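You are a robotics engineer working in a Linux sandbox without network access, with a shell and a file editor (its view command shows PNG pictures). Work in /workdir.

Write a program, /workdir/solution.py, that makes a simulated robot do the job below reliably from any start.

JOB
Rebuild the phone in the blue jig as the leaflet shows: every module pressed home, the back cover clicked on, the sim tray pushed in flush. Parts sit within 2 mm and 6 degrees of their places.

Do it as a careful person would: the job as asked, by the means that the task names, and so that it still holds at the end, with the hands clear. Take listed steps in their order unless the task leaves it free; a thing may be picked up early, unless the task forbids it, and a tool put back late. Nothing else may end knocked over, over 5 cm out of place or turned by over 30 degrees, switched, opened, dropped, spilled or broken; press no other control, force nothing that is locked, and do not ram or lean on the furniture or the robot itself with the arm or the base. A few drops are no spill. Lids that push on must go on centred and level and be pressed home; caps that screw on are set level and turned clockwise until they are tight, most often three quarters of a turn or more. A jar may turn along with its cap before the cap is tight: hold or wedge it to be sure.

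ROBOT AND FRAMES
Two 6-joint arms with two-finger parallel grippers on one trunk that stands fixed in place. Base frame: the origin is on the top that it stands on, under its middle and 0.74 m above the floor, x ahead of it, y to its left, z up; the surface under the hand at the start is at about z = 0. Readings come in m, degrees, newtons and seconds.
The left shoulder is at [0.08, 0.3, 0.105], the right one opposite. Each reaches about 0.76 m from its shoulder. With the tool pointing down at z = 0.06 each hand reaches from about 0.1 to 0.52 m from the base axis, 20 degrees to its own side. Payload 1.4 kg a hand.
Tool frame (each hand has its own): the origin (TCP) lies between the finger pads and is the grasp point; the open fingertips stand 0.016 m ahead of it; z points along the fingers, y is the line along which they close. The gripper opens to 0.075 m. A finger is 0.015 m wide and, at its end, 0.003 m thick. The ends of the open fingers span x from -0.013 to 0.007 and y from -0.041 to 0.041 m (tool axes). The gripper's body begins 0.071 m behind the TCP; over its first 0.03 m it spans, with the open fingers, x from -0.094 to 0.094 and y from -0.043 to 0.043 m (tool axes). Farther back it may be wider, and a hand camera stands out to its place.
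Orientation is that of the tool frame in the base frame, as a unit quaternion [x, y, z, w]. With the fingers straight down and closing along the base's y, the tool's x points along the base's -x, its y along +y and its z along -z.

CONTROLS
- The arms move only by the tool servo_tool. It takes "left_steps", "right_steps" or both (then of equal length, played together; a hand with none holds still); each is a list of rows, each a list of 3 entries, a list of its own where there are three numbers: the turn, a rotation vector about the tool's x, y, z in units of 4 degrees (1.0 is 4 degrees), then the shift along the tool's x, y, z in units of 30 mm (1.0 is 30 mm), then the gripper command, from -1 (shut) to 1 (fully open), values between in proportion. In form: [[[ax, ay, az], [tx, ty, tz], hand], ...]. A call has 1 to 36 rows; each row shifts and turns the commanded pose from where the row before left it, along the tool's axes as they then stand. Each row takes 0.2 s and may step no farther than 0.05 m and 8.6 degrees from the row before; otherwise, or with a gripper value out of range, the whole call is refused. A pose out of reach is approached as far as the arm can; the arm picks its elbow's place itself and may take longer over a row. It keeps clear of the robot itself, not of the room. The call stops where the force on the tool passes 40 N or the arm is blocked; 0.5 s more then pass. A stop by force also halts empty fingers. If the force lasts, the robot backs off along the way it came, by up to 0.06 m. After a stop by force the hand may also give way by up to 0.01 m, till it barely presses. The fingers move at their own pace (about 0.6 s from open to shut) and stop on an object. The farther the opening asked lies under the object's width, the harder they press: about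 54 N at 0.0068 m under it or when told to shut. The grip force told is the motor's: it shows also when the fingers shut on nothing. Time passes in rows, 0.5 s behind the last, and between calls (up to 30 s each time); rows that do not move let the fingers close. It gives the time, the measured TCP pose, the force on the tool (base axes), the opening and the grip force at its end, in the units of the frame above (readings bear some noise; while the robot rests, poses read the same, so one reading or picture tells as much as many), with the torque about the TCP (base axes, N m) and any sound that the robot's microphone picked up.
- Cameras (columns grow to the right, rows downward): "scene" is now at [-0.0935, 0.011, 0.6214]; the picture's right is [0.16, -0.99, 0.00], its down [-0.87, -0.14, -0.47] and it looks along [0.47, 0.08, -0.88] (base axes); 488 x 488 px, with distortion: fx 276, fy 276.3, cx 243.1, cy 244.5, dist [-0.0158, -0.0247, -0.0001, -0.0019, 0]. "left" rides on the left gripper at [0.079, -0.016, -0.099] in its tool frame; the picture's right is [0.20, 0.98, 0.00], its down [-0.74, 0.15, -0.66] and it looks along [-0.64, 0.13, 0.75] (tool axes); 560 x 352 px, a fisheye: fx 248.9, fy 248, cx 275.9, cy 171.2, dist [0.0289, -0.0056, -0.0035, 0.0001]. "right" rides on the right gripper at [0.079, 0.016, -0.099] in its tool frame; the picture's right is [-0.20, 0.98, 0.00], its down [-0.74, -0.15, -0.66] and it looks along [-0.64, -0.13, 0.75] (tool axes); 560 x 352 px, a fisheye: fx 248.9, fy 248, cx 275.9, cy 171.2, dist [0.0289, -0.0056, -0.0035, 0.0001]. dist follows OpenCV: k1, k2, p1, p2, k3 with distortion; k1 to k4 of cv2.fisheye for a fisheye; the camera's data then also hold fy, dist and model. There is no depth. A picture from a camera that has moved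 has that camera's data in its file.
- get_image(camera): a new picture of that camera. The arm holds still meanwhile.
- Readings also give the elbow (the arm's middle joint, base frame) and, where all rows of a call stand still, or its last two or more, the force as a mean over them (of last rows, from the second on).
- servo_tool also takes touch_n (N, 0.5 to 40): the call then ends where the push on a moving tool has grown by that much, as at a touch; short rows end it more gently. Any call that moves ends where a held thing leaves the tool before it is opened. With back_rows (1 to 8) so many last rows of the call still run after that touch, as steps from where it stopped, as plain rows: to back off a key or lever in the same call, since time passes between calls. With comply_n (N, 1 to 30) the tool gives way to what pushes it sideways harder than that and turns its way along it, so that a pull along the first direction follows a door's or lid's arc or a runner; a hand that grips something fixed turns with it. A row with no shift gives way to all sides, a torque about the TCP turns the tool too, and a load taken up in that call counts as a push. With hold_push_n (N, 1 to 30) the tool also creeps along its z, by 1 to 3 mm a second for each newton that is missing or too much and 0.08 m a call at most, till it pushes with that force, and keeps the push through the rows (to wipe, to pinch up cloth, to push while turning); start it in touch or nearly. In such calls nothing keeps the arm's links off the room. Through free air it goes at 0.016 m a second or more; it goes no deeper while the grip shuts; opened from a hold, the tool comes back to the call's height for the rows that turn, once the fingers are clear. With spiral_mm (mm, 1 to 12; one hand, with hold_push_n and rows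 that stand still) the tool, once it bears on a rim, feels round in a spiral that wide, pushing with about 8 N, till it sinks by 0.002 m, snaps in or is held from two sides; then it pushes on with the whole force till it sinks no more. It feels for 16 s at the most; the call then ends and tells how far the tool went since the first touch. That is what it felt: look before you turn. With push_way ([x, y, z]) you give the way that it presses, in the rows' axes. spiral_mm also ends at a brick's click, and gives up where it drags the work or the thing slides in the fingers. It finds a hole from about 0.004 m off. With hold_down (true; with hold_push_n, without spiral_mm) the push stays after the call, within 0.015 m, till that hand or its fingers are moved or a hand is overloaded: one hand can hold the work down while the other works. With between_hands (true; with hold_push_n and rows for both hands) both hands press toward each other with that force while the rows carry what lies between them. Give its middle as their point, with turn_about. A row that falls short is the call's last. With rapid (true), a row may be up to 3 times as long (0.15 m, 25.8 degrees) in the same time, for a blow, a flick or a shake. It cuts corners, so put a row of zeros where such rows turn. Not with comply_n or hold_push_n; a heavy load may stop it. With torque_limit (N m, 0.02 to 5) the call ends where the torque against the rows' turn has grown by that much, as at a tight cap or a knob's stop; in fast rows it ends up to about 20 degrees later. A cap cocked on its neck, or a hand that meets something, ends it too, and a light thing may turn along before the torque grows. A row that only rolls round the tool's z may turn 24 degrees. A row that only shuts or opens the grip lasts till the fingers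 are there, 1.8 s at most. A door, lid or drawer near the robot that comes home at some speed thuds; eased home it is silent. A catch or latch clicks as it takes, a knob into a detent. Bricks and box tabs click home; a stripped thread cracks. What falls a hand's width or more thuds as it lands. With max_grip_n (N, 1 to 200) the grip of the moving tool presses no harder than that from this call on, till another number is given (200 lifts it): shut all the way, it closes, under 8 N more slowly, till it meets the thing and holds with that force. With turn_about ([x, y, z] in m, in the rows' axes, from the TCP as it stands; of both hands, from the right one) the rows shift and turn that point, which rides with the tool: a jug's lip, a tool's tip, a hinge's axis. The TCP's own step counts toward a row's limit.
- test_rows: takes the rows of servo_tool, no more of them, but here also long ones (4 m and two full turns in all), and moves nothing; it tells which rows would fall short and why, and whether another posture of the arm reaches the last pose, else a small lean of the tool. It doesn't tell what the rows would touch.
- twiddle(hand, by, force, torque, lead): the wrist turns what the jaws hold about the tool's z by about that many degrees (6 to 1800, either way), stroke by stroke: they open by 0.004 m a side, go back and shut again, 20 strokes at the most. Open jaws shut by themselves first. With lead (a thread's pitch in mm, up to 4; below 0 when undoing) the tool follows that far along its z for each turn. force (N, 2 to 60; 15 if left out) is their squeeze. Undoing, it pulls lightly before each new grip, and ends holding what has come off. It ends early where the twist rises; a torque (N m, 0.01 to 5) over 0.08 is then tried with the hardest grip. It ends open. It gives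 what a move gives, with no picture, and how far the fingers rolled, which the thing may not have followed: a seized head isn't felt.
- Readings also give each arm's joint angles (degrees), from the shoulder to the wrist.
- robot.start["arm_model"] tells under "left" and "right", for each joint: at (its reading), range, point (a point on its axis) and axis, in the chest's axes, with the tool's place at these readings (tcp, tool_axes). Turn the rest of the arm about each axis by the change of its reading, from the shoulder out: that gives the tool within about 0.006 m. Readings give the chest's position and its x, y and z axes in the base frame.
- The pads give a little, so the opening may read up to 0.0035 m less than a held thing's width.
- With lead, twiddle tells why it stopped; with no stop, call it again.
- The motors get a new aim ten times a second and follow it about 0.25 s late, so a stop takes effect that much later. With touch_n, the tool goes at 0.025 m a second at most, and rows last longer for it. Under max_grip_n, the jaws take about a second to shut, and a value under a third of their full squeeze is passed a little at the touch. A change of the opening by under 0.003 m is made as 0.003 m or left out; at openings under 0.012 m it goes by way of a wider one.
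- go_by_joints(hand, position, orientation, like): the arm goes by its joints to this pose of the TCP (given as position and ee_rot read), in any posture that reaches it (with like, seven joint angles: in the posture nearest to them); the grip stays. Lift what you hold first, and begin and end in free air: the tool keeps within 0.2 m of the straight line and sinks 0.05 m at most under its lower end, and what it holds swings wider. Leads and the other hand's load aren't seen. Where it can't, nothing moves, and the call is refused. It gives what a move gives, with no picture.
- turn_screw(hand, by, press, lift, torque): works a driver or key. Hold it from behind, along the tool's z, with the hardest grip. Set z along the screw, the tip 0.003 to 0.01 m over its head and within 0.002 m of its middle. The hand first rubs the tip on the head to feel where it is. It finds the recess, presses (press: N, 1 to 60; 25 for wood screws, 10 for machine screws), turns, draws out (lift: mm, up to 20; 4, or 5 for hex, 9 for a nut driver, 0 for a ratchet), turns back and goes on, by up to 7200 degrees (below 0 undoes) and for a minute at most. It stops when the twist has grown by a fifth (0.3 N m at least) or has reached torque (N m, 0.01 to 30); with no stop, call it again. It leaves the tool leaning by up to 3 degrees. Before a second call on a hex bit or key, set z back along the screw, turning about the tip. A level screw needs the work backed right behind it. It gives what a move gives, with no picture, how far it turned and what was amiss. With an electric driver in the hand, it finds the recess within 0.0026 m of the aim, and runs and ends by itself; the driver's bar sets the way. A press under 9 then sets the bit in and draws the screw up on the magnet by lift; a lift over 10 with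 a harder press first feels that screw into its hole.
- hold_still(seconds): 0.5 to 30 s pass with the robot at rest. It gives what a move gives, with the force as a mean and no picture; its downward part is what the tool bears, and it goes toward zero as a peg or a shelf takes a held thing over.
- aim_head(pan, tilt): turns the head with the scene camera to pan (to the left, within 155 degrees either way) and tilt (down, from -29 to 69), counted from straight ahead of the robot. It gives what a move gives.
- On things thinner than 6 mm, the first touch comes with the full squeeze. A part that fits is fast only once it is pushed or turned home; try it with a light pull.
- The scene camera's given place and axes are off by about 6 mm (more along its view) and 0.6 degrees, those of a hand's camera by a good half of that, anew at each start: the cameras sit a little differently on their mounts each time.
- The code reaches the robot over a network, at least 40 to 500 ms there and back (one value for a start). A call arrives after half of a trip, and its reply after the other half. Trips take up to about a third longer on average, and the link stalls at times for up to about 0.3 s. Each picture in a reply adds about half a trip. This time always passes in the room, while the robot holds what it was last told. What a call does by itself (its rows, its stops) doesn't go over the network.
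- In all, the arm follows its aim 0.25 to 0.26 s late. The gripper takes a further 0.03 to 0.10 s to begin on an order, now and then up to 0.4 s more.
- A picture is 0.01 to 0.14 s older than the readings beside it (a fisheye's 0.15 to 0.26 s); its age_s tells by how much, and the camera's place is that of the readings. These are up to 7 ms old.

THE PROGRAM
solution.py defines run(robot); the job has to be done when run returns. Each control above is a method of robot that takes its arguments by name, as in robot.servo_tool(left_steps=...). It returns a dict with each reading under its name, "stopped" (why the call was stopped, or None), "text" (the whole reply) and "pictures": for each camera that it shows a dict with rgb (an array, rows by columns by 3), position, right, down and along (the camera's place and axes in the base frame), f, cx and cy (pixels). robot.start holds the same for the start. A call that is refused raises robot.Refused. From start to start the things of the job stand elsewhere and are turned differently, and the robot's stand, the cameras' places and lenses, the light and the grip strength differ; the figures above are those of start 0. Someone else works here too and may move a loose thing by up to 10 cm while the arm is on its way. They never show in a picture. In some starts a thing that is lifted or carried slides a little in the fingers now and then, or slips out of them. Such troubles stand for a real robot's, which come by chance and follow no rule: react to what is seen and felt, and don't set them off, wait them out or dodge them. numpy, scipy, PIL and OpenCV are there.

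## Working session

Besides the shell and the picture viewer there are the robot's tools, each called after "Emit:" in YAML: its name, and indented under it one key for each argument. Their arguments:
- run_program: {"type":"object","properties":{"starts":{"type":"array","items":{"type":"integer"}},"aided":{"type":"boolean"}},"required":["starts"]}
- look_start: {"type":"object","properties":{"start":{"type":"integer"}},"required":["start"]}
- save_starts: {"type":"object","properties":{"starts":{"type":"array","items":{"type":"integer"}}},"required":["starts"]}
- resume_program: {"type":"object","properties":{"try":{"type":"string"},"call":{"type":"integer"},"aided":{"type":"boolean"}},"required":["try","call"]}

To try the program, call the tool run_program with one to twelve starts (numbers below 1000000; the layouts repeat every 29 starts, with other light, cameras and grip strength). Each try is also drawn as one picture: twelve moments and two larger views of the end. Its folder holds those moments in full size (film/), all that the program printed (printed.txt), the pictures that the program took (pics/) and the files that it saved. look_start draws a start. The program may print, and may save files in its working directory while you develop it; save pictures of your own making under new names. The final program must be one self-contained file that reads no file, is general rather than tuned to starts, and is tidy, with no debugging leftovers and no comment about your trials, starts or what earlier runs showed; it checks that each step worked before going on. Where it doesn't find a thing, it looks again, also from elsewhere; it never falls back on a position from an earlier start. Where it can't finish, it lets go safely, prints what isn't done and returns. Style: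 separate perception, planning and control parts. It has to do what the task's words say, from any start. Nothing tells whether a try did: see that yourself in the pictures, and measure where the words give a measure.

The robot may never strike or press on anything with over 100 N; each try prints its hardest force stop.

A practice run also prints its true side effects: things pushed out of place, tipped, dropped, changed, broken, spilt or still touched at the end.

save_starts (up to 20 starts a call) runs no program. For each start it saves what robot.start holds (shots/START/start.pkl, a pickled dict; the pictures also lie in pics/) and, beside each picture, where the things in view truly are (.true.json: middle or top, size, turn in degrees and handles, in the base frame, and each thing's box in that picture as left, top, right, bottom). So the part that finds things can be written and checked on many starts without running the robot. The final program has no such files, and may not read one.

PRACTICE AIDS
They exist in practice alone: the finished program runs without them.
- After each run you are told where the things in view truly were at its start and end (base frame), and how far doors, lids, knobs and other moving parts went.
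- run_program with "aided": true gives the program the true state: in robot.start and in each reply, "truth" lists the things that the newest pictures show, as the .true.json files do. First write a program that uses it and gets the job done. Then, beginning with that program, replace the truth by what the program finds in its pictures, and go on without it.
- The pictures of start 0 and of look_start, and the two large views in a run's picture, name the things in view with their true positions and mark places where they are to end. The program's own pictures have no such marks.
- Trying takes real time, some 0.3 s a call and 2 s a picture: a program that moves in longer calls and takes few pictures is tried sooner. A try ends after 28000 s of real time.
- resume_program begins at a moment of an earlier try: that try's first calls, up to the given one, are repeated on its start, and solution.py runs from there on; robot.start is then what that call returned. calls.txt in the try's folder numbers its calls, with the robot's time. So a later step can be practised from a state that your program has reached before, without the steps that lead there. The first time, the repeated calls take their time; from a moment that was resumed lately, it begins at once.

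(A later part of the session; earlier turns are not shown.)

View /tmp/a.png

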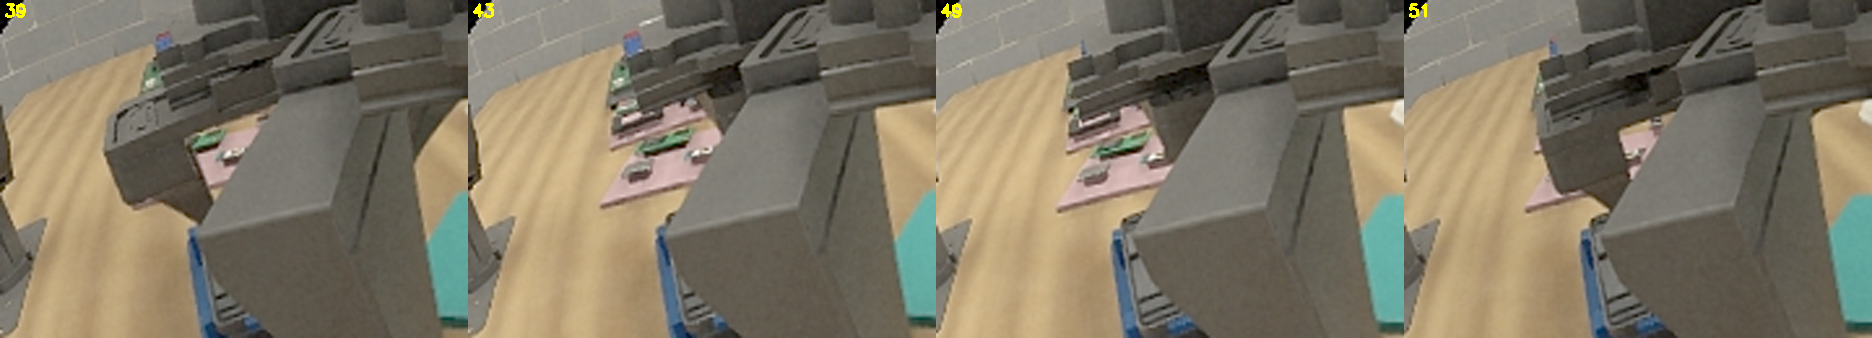

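```bash
cd /workdir && ls -la . src dev runs && cat src/a_geometry.py src/b_models.py
```

```text
.:
total 40
drwxr-xr-x  8 agent agent 4096 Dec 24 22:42 .
drwxr-xr-x 22 root  root  4096 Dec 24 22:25 ..
drwxr-xr-x  2 agent agent 4096 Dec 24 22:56 dev
drwxr-xr-x  2 agent agent 4096 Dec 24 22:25 pics
drwxr-xr-x  6 agent agent 4096 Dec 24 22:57 runs
drwxr-xr-x 22 agent agent 4096 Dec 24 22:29 shots
-rw-r--r--  1 agent agent 3923 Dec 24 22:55 solution.py
drwxr-xr-x  2 agent agent 4096 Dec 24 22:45 src
drwxr-xr-x  3 agent agent 4096 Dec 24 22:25 start0

dev:
total 96
drwxr-xr-x 2 agent agent 4096 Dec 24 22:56 .
drwxr-xr-x 8 agent agent 4096 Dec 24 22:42 ..
-rw-r--r-- 1 agent agent 4029 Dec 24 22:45 calib.py
-rw-r--r-- 1 agent agent 1340 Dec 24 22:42 core.py
-rw-r--r-- 1 agent agent 2116 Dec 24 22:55 ex0.py
-rw-r--r-- 1 agent agent 2290 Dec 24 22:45 jigm.py
-rw-r--r-- 1 agent agent 3074 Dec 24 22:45 jv.pkl
-rw-r--r-- 1 agent agent 3419 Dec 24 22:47 jv2.pkl
-rw-r--r-- 1 agent agent 3419 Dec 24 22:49 jv3.pkl
-rw-r--r-- 1 agent agent 3475 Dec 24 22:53 jv4.pkl
-rw-r--r-- 1 agent agent 2311 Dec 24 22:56 partm.out
-rw-r--r-- 1 agent agent 4323 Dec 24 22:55 partm.py
-rw-r--r-- 1 agent agent 4222 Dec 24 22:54 rv.pkl
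-rw-r--r-- 1 agent agent 7189 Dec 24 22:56 rv2.pkl
-rw-r--r-- 1 agent agent  284 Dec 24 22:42 t1.py
-rw-r--r-- 1 agent agent  680 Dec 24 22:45 t2.py
-rw-r--r-- 1 agent agent  532 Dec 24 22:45 t3.py
-rw-r--r-- 1 agent agent  981 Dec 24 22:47 t4.py
-rw-r--r-- 1 agent agent 2725 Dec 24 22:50 t5.py
-rw-r--r-- 1 agent agent 1663 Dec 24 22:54 t6.py
-rw-r--r-- 1 agent agent  831 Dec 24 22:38 view.py

runs:
total 24
drwxr-xr-x 6 agent agent 4096 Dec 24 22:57 .
drwxr-xr-x 8 agent agent 4096 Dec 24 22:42 ..
drwxr-xr-x 3 agent agent 4096 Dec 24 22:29 002_start1
drwxr-xr-x 4 agent agent 4096 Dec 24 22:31 003_start1
drwxr-xr-x 4 agent agent 4096 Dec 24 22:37 004_start1
drwxr-xr-x 4 agent agent 4096 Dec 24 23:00 005_start17

src:
total 36
drwxr-xr-x 2 agent agent  4096 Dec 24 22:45 .
drwxr-xr-x 8 agent agent  4096 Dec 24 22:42 ..
-rw-r--r-- 1 agent agent  3643 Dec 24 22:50 a_geometry.py
-rw-r--r-- 1 agent agent   673 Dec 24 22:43 b_models.py
-rw-r--r-- 1 agent agent 17199 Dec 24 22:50 c_vision.py
from dataclasses import dataclass, field

import cv2
import numpy as np
import scipy.sparse as sparse
from scipy.optimize import least_squares
from scipy.spatial import ConvexHull
from scipy.spatial.transform import Rotation


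# ----------------------------------------------------------------------------
# Geometry. Lengths are in mm, angles in degrees, poses are 4 x 4 matrices.
# ----------------------------------------------------------------------------

def pose(shift=(0, 0, 0), turn=(0, 0, 0)):
    """Pose from a shift and a rotation vector."""
    result = np.eye(4)
    result[:3, :3] = Rotation.from_rotvec(turn, degrees=True).as_matrix()
    result[:3, 3] = shift
    return result


def flat_pose(x, y, z=0.0, yaw=0.0):
    return pose((x, y, z), (0, 0, yaw))


def inverse(frame):
    result = np.eye(4)
    result[:3, :3] = frame[:3, :3].T
    result[:3, 3] = -frame[:3, :3].T @ frame[:3, 3]
    return result


def carry(frame, points):
    return np.asarray(points, float) @ frame[:3, :3].T + frame[:3, 3]


def turn_of(frame):
    return Rotation.from_matrix(frame[:3, :3]).as_rotvec(degrees=True)


def twist_of(frame):
    """Shift and rotation vector of a pose, as six numbers."""
    return np.r_[frame[:3, 3], turn_of(frame)]


def yaw_of(frame):
    return np.degrees(np.arctan2(frame[1, 0] - frame[0, 1], frame[0, 0] + frame[1, 1]))


def wrap(angle, period=360.0):
    return (angle + period / 2) % period - period / 2


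class Solid:
    """A convex piece of a model: the hull of some points, in one colour.
    With a `floor` colour it is a hollow in the pieces listed before it."""

    def __init__(self, points, colour, floor=None):
        points = np.asarray(points, float)
        planes = ConvexHull(points).equations
        planes = planes[np.unique(planes.round(5) + 0.0, axis=0, return_index=True)[1]]
        self.points, self.colour, self.floor = points, colour, floor
        self.normals, self.offsets = planes[:, :3], -planes[:, 3]
        low, high = points.min(0), points.max(0)
        steps = [np.linspace(a, b, 2 + int((b - a) / 20)) for a, b in zip(low, high)]
        self.cage = np.stack(np.meshgrid(*steps), -1).reshape(-1, 3)


def prism(outline, z0, z1, colour):
    return Solid([(x, y, z) for x, y in outline for z in (z0, z1)], colour)


def rounded(size_x, size_y, radius, steps=4):
    """Outline of a rectangle with round corners, counter-clockwise."""
    outline = []
    for quarter, (sx, sy) in enumerate([(1, 1), (-1, 1), (-1, -1), (1, -1)]):
        for angle in np.radians(90 * quarter + np.linspace(0, 90, steps if radius else 1)):
            outline.append((sx * (size_x / 2 - radius) + radius * np.cos(angle),
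                            sy * (size_y / 2 - radius) + radius * np.sin(angle)))
    return np.array(outline)


def box(x, y, size_x, size_y, z0, z1, colour, radius=0.0):
    return prism(rounded(size_x, size_y, radius) + (x, y), z0, z1, colour)


def span(x0, x1, y0, y1, z0, z1, colour):
    return box((x0 + x1) / 2, (y0 + y1) / 2, abs(x1 - x0), abs(y1 - y0), z0, z1, colour)


def disc(x, y, diameter, z0, z1, colour):
    angles = np.radians(np.arange(0, 360, 22.5))
    radius = 1.013 * diameter / 2
    return prism(np.c_[x + radius * np.cos(angles), y + radius * np.sin(angles)], z0, z1, colour)


def ring(outer, inner, z0, z1, colour):
    """The wall between two outlines with equally many points."""
    return [prism([outer[i - 1], outer[i], inner[i], inner[i - 1]], z0, z1, colour)
            for i in range(len(outer))]


def moved(solids, frame):
    return [Solid(carry(frame, solid.points), solid.colour, solid.floor) for solid in solids]


COLOURS = {
    "table": (185, 150, 100), "finger": (62, 60, 58), "blue": (55, 125, 215), "pad": (62, 62, 62),
    "screw": (205, 205, 205), "case": (165, 165, 165), "deck": (150, 152, 156), "rib": (62, 62, 64),
    "slot": (15, 15, 15), "pink": (200, 155, 170), "post": (170, 130, 140), "green": (40, 125, 70),
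    "navy": (70, 95, 170), "chip": (65, 65, 68), "die": (100, 100, 108), "gold": (220, 175, 60),
    "steel": (200, 200, 202), "copper": (215, 125, 65), "white": (225, 225, 215), "black": (55, 55, 55),
    "red": (190, 55, 50), "glass": (50, 52, 65), "yellow": (240, 200, 60), "orange": (230, 140, 40),
    "teal": (65, 165, 160), "print": (130, 130, 130),
}
```

```bash
cd /workdir && cat src/c_vision.py
```

```text
# ----------------------------------------------------------------------------
# Perception: cameras, drawing of models, and fitting them to pictures.
# ----------------------------------------------------------------------------

class Lens:
    """Projection of one camera, with a table of rays, several to a pixel."""

    FINE = 2

    def __init__(self, picture):
        self.focal = np.array([picture["f"], picture["fy"]], float)
        self.centre = np.array([picture["cx"], picture["cy"]], float)
        self.dist = np.array(picture["dist"], float)
        self.fisheye = picture["model"] == "fisheye"
        self.height, self.width = picture["rgb"].shape[:2]
        n = self.FINE
        row, column = np.mgrid[:self.height * n, :self.width * n]
        fine = np.stack([column + (row % n + 0.5) / n, row + (n - 0.5 - column % n) / n], -1) / n - 0.5
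        self.fine_rays = np.ascontiguousarray(np.moveaxis(self.rays(fine), -1, 0), np.float32)
        self.pixel_rays = self.rays(np.stack(np.mgrid[:self.height, :self.width][::-1], -1))
        self.usable = self.pixel_rays[..., 2] > np.cos(np.radians(60))

    def _bend(self, flat):
        """Distorted image coordinates of ideal ones."""
        r2 = (flat ** 2).sum(-1, keepdims=True)
        if self.fisheye:
            return flat * (1 + r2 * np.polyval(self.dist[::-1], r2))
        k1, k2, p1, p2, k3 = self.dist
        x, y = flat[..., :1], flat[..., 1:]
        skew = np.concatenate([2 * p1 * x * y + p2 * (r2 + 2 * x * x),
                               2 * p2 * x * y + p1 * (r2 + 2 * y * y)], -1)
        return flat * (1 + r2 * np.polyval([k3, k2, k1], r2)) + skew

    def project(self, points):
        """Pixels of points given in the camera's axes."""
        if self.fisheye:
            off_axis = np.maximum(np.linalg.norm(points[..., :2], axis=-1, keepdims=True), 1e-9)
            flat = points[..., :2] / off_axis * np.minimum(np.arctan2(off_axis, points[..., 2:]), 1.6)
        else:
            flat = np.clip(points[..., :2] / np.maximum(points[..., 2:], 1e-3), -1.1, 1.1)
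        return self._bend(flat) * self.focal + self.centre

    def rays(self, pixels):
        """Unit directions of pixels, in the camera's axes."""
        bent = (np.asarray(pixels, float) - self.centre) / self.focal
        flat = bent.copy()
        for _ in range(6):
            flat += bent - self._bend(flat)
        size = np.maximum(np.linalg.norm(flat, axis=-1, keepdims=True), 1e-9)
        angle = size if self.fisheye else np.arctan(size)
        return np.concatenate([flat / size * np.sin(angle), np.cos(angle)], -1)


@dataclass
class Body:
    """A model in a camera's view. `freedom` is how far it may be off (shift and
    turn in its own axes, about `pivot`); None holds it. A `mask` only hides."""
    solids: list
    pose: np.ndarray
    freedom: tuple = None
    pivot: tuple = (0, 0, 0)
    mask: bool = False
    spread: np.ndarray = None
    match: float = 0.0
    pixels: int = 0


def window_of(lens, bodies, margin):
    """The part of the picture that holds these bodies, as a pair of slices."""
    pixels = np.vstack([lens.project(carry(body.pose, solid.cage))
                        for body in bodies for solid in body.solids])
    size = (lens.width, lens.height)
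    low = np.clip(pixels.min(0) - margin, 0, size).astype(int)
    high = np.clip(pixels.max(0) + margin + 1, 0, size).astype(int)
    return slice(low[1], high[1]), slice(low[0], high[0])


class Drawing:
    """Bodies ray-cast into a window. Faces of a body that have one colour and
    one direction form a patch; patch 0 is the background."""

    def __init__(self, lens, bodies, window):
        n = lens.FINE
        rows, columns = window
        rays = lens.fine_rays[:, rows.start * n:rows.stop * n, columns.start * n:columns.stop * n]
        self.shape = rows.stop - rows.start, columns.stop - columns.start
        self.fine = n
        self.nearness = np.zeros(rays.shape[1:], np.float32)
        self.patch = np.zeros(rays.shape[1:], np.int32)
        patches = {(-1, "table", 0, 0, 1): 0}
        corner = np.array([columns.start, rows.start])
        for index, body in enumerate(bodies):
            eye = inverse(body.pose)[:3, 3]
            cages = lens.project(carry(body.pose, np.vstack([solid.cage for solid in body.solids])))
            starts = np.cumsum([0] + [len(solid.cage) for solid in body.solids[:-1]])
            lows = np.maximum((np.minimum.reduceat(cages, starts) - corner - 1) * n, 0).astype(int)
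            highs = np.maximum((np.maximum.reduceat(cages, starts) - corner + 2) * n, 0).astype(int)
            for solid, low, high in zip(body.solids, lows, highs):
                area = slice(low[1], high[1]), slice(low[0], high[0])
                gap = solid.offsets - solid.normals @ eye
                front = gap < 0
                if self.patch[area].size == 0 or not front.any():
                    continue
                slopes = solid.normals @ body.pose[:3, :3].T / np.where(abs(gap) < 1e-6, 1e-6, gap)[:, None]
                local = rays[(slice(None),) + area]
                entries = np.tensordot(slopes[front].astype(np.float32), local, 1)
                exits = np.tensordot(slopes[~front].astype(np.float32), local, 1)
                enter, leave, present = entries.min(0), exits.max(0), self.nearness[area]
                if solid.floor is None:
                    hit = enter > np.maximum(leave, present)
                    normals, face, depth = solid.normals[front], entries[:, hit].argmin(0), enter
                else:
                    hit = (enter > present) & (leave < present)
                    normals, face, depth = -solid.normals[~front], exits[:, hit].argmax(0), leave
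                keys = [(index, solid.floor if solid.floor and normal[2] > 0.99 else solid.colour,
                         *np.round(normal * 1.2).astype(int).tolist()) for normal in normals]
                present[hit] = depth[hit]
                self.patch[area][hit] = np.array([patches.setdefault(key, len(patches)) for key in keys])[face]
        self.keys = list(patches)
        self.owner = np.array([key[0] for key in patches])
        self.colours = np.array([np.multiply(COLOURS[key[1]], 1.0 if key[4] > 0 else 0.6) for key in patches])

    def coarse(self, fine_map):
        return cv2.resize(fine_map.astype(np.float32), self.shape[::-1], interpolation=cv2.INTER_AREA)

    def paint(self, colours=None):
        return self.coarse((self.colours if colours is None else colours).astype(np.float32)[self.patch])

    def share(self, indices):
        """How much of each pixel shows one of these bodies."""
        return self.coarse(np.isin(self.owner, indices)[self.patch])

    def cover(self):
        """Sparse matrix: how much of each pixel shows each patch."""
        height, width = self.shape
        n = self.fine
        patches = self.patch.reshape(height, n, width, n).transpose(0, 2, 1, 3).ravel()
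        matrix = sparse.csr_matrix((np.full(patches.size, 1 / n ** 2), patches,
                                    np.arange(0, patches.size + 1, n * n)), (height * width, len(self.owner)))
        matrix.sum_duplicates()
        return matrix

    def foremost(self, reach):
        """Nearness and body of the nearest surface within reach of each pixel."""
        nearness = self.nearness[::self.fine, ::self.fine]
        owner = self.owner[self.patch[::self.fine, ::self.fine]]
        code = np.floor(nearness * 1e7) * 16 + owner + 1
        code = cv2.dilate(code, np.ones((2 * reach + 1,) * 2, np.uint8))
        return code // 16 / 1e7, (code % 16).astype(int) - 1


def soften(image, sigma):
    return cv2.GaussianBlur(image, (0, 0), sigma, borderType=cv2.BORDER_REPLICATE)


def grow(mask, reach):
    return cv2.dilate(mask.astype(np.uint8), np.ones((2 * reach + 1,) * 2, np.uint8)) > 0


def image_flow(lens, body, points):
    """Pixels that points of a body move per mm of its shift and degree of its turn."""
    pivot = body.pose @ pose(body.pivot)
    axes, lever = pivot[:3, :3].T, points - pivot[:3, 3]
    motions = [np.broadcast_to(axis, points.shape) for axis in axes]
    motions += [np.radians(np.cross(axis, lever)) for axis in axes]
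    here = lens.project(points)
    return np.stack([(lens.project(points + 0.01 * motion) - here) / 0.01 for motion in motions], -1)


def visible_area(lens, drawing, bodies, window, reach):
    hidden = drawing.share([i for i, body in enumerate(bodies) if body.mask]) > 0
    return lens.usable[window] & ~grow(hidden, reach)


def texture(image, scale):
    """Local contrasts of brightness and hue, at a reduced size."""
    logarithm = np.log(image + 20)
    grey = logarithm.mean(-1, keepdims=True)
    mixed = (0.6 * grey + 1.6 * (logarithm - grey)).astype(np.float32)
    if scale > 1:
        height, width = mixed.shape[0] // scale, mixed.shape[1] // scale
        mixed = cv2.resize(mixed[:height * scale, :width * scale], (width, height), interpolation=cv2.INTER_AREA)
    return soften(mixed, 0.6) - soften(mixed, 3.0)


def align_body(lens, image, bodies, body, reach, scale):
    """Rough alignment from up to `reach` pixels off: small tiles of the drawing are
    matched all around their places, and the pose that suits most of them is taken."""
    half, radius = 5, int(np.ceil(reach / scale))
    window = window_of(lens, [body], (half + 2) * scale)
    window = tuple(slice(part.start // scale * scale, part.stop // scale * scale) for part in window)
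    if min(part.stop - part.start for part in window) < (2 * half + 2) * scale:
        return 0.0
    drawing = Drawing(lens, [other for other in bodies if not other.mask], window)
    index = [other is body for other in bodies if not other.mask].index(True)
    drawn = texture(drawing.paint(), scale)
    border = radius + half
    seen = cv2.copyMakeBorder(texture(image, scale), *[border] * 4, cv2.BORDER_CONSTANT)
    nearness, owner = (layer[scale // 2::scale, scale // 2::scale] for layer in drawing.foremost(2 * scale))
    clear = visible_area(lens, Drawing(lens, bodies, window), bodies, window, 3 * scale)
    strength = np.linalg.norm(np.stack(np.gradient(drawn, axis=(0, 1)), -1), axis=(2, 3))
    strength *= (owner == index) & clear[scale // 2::scale, scale // 2::scale]
    spots = np.argwhere(strength[half:-half, half:-half] > 0.04) + half
    if len(spots) < 12:
        return 0.0
    spots = spots[np.random.default_rng(0).permutation(len(spots))[:160]]
    origin = np.array([window[0].start, window[1].start]) // scale
    scores = []
    for row, column in spots:
        tile = drawn[row - half:row + half + 1, column - half:column + half + 1]
        top, left = origin + (row, column)
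        area = seen[top:top + 2 * border + 1, left:left + 2 * border + 1]
        power = cv2.boxFilter((area ** 2).sum(-1), -1, tile.shape[:2], normalize=False)[half:-half, half:-half]
        own = (tile ** 2).sum()
        scores.append(cv2.matchTemplate(area, tile, cv2.TM_CCORR) / np.sqrt(own * (power + 0.15 * own)))
    scores = np.array(scores).reshape(len(spots), -1)
    liking = np.exp(9 * (scores - 0.5)) + 0.3
    shifts = np.stack(np.mgrid[-radius:radius + 1, -radius:radius + 1][::-1], -1).reshape(-1, 2).astype(float)
    pixels = (spots + origin)[:, ::-1] * scale + (scale - 1) / 2
    flow = image_flow(lens, body, lens.rays(pixels) / nearness[tuple(spots.T)][:, None]) / scale
    stiffness = np.diag(1 / np.square(body.freedom))
    gain = np.linalg.solve(np.einsum("pia,pib->ab", flow, flow) / len(spots) + 0.02 * stiffness, flow.mean(0).T)
    votes = soften(np.log(liking).mean(0).reshape(2 * radius + 1, -1), 1.2).ravel()
    step = gain @ shifts[np.argmax(votes - 0.01 * np.einsum("si,ai,ab,bj,sj->s", shifts, gain, stiffness, gain, shifts))]
    for width in (4, 3, 3, 2, 2, 2, 1.4, 1.4, 1.4, 1, 1, 1, 1):
        apart = shifts - (flow @ step)[:, None]
        belief = liking * np.exp(-(apart ** 2).sum(-1) / (2 * width ** 2))
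        belief /= belief.sum(1, keepdims=True) + 1e-9
        mean = np.einsum("ps,psi->pi", belief, apart)
        scatter = (apart * belief[..., None]).transpose(0, 2, 1) @ apart - mean[:, :, None] * mean[:, None]
        values, vectors = np.linalg.eigh(np.eye(2) - scatter / width ** 2)
        firmness = vectors * values.clip(0.25, 1)[:, None] @ vectors.transpose(0, 2, 1)
        trust = 0.2 / width ** 2
        information = trust * np.einsum("pia,pij,pjb->ab", flow, firmness, flow) + stiffness
        step = step + np.linalg.solve(information, trust * np.einsum("pia,pi->a", flow, mean) - stiffness @ step)
    body.pose = body.pose @ pose(body.pivot) @ pose(step[:3], step[3:]) @ inverse(pose(body.pivot))
    return float((belief * scores).sum(1).mean())


class Comparison:
    """A drawing set against the picture. The patches' colours, a slowly changing
    light and the sharpness are fitted first, so that only the geometry is left to differ."""

    BLUR = 0.7
    LIGHT_REACH = 5.0
    COLOUR_TRUST = 0.6

    def __init__(self, lens, image, bodies, window):
        self.drawing = drawing = Drawing(lens, bodies, window)
        self.seen = image[window]
        prior = soften(drawing.paint(), self.BLUR)
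        seams = (cv2.morphologyEx(drawing.patch.astype(np.float32), cv2.MORPH_GRADIENT, np.ones((3, 3), np.uint8)) > 0)
        self.valid = visible_area(lens, drawing, bodies, window, 3) & grow(drawing.coarse(seams) > 0, 2)
        model = self._fit_colours(prior)
        self.slope = np.stack(np.gradient(model, axis=(1, 0)), -1)
        crispness = model - soften(model, 0.9)
        amount = ((self.seen - model) * crispness)[self.valid].sum() / ((crispness[self.valid] ** 2).sum() + 1)
        self.model = model + np.clip(amount, -1.0, 1.0) * crispness
        self.error = self.seen - self.model
        contrast = cv2.dilate(np.linalg.norm(self.slope, axis=(2, 3)), np.ones((3, 3), np.uint8))
        self.weight = self.valid / (50 + (0.2 * contrast) ** 2 + soften((self.error ** 2).sum(-1), 0.8))

    def _fit_colours(self, prior):
        drawing, used = self.drawing, self.valid.ravel()
        gain = (self.seen[self.valid].sum(0) + 1) / (prior[self.valid].sum(0) + 1)
        expected = drawing.colours * gain
        taps = cv2.getGaussianKernel(5, self.BLUR).ravel()
        height, width = drawing.shape
        down, across = (sparse.diags(taps, np.arange(-2, 3), (size, size)) for size in drawing.shape)
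        cover = (sparse.kron(down, sparse.eye(width), "csr")[used] @
                 (sparse.kron(sparse.eye(height), across, "csr") @ drawing.cover()))
        cover = sparse.diags(1 / np.asarray(cover.sum(1)).ravel()) @ cover
        normal = (cover.T @ cover).toarray() + self.COLOUR_TRUST * np.eye(len(expected))
        weight = self.valid[..., None].astype(np.float32)
        brightness = soften(self.seen * weight, self.LIGHT_REACH) + 0.5
        self.light = np.ones_like(prior)
        for _ in range(3):
            target = (self.seen / self.light)[self.valid]
            self.colours = np.linalg.solve(normal, cover.T @ target + self.COLOUR_TRUST * expected).clip(1)
            model = soften(drawing.paint(self.colours), self.BLUR)
            self.light = brightness / (soften(model * weight, self.LIGHT_REACH) + 0.5)
        return model * self.light


def fit_bodies(lens, image, bodies, rounds=4, focus=None):
    """Fine alignment: move the free bodies until their drawing agrees with the picture."""
    free = [(i, body, body.pose.copy()) for i, body in enumerate(bodies) if body.freedom is not None]
    for _ in range(rounds):
        window = window_of(lens, focus or [body for _, body, _ in free], 5)
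        if min(part.stop - part.start for part in window) < 8:
            return
        state = Comparison(lens, image, bodies, window)
        nearness, owner = state.drawing.foremost(3)
        seen_slope = np.stack(np.gradient(state.seen, axis=(1, 0)), -1)
        largest = 0.0
        for index, body, start in free:
            mine = (owner == index) & state.valid
            flow = image_flow(lens, body, lens.pixel_rays[window][mine] / nearness[mine, None])
            change = -(state.slope[mine] @ flow)
            weighted = change * state.weight[mine, None, None] / 4
            information = np.einsum("pca,pcb->ab", weighted, change)
            pull = np.einsum("pca,pc->a", weighted, state.error[mine])
            stiffness = 1 / np.square(body.freedom)
            pivot = body.pose @ pose(body.pivot)
            offset = twist_of(inverse(start @ pose(body.pivot)) @ pivot)
            covariance = np.linalg.inv(information + np.diag(stiffness))
            step = covariance @ (1.3 * pull - stiffness * offset)
            body.pose = pivot @ pose(step[:3], step[3:]) @ inverse(pose(body.pivot))
            body.spread = np.sqrt(np.diag(covariance))
            body.pixels = int(mine.sum())
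            body.match = float((seen_slope[mine] * state.slope[mine]).sum() /
                               (np.linalg.norm(seen_slope[mine]) * np.linalg.norm(state.slope[mine]) + 1e-9))
            largest = max(largest, np.sqrt(np.square(flow @ step).sum() / max(body.pixels, 1)))
        if largest < 0.04:
            return
```

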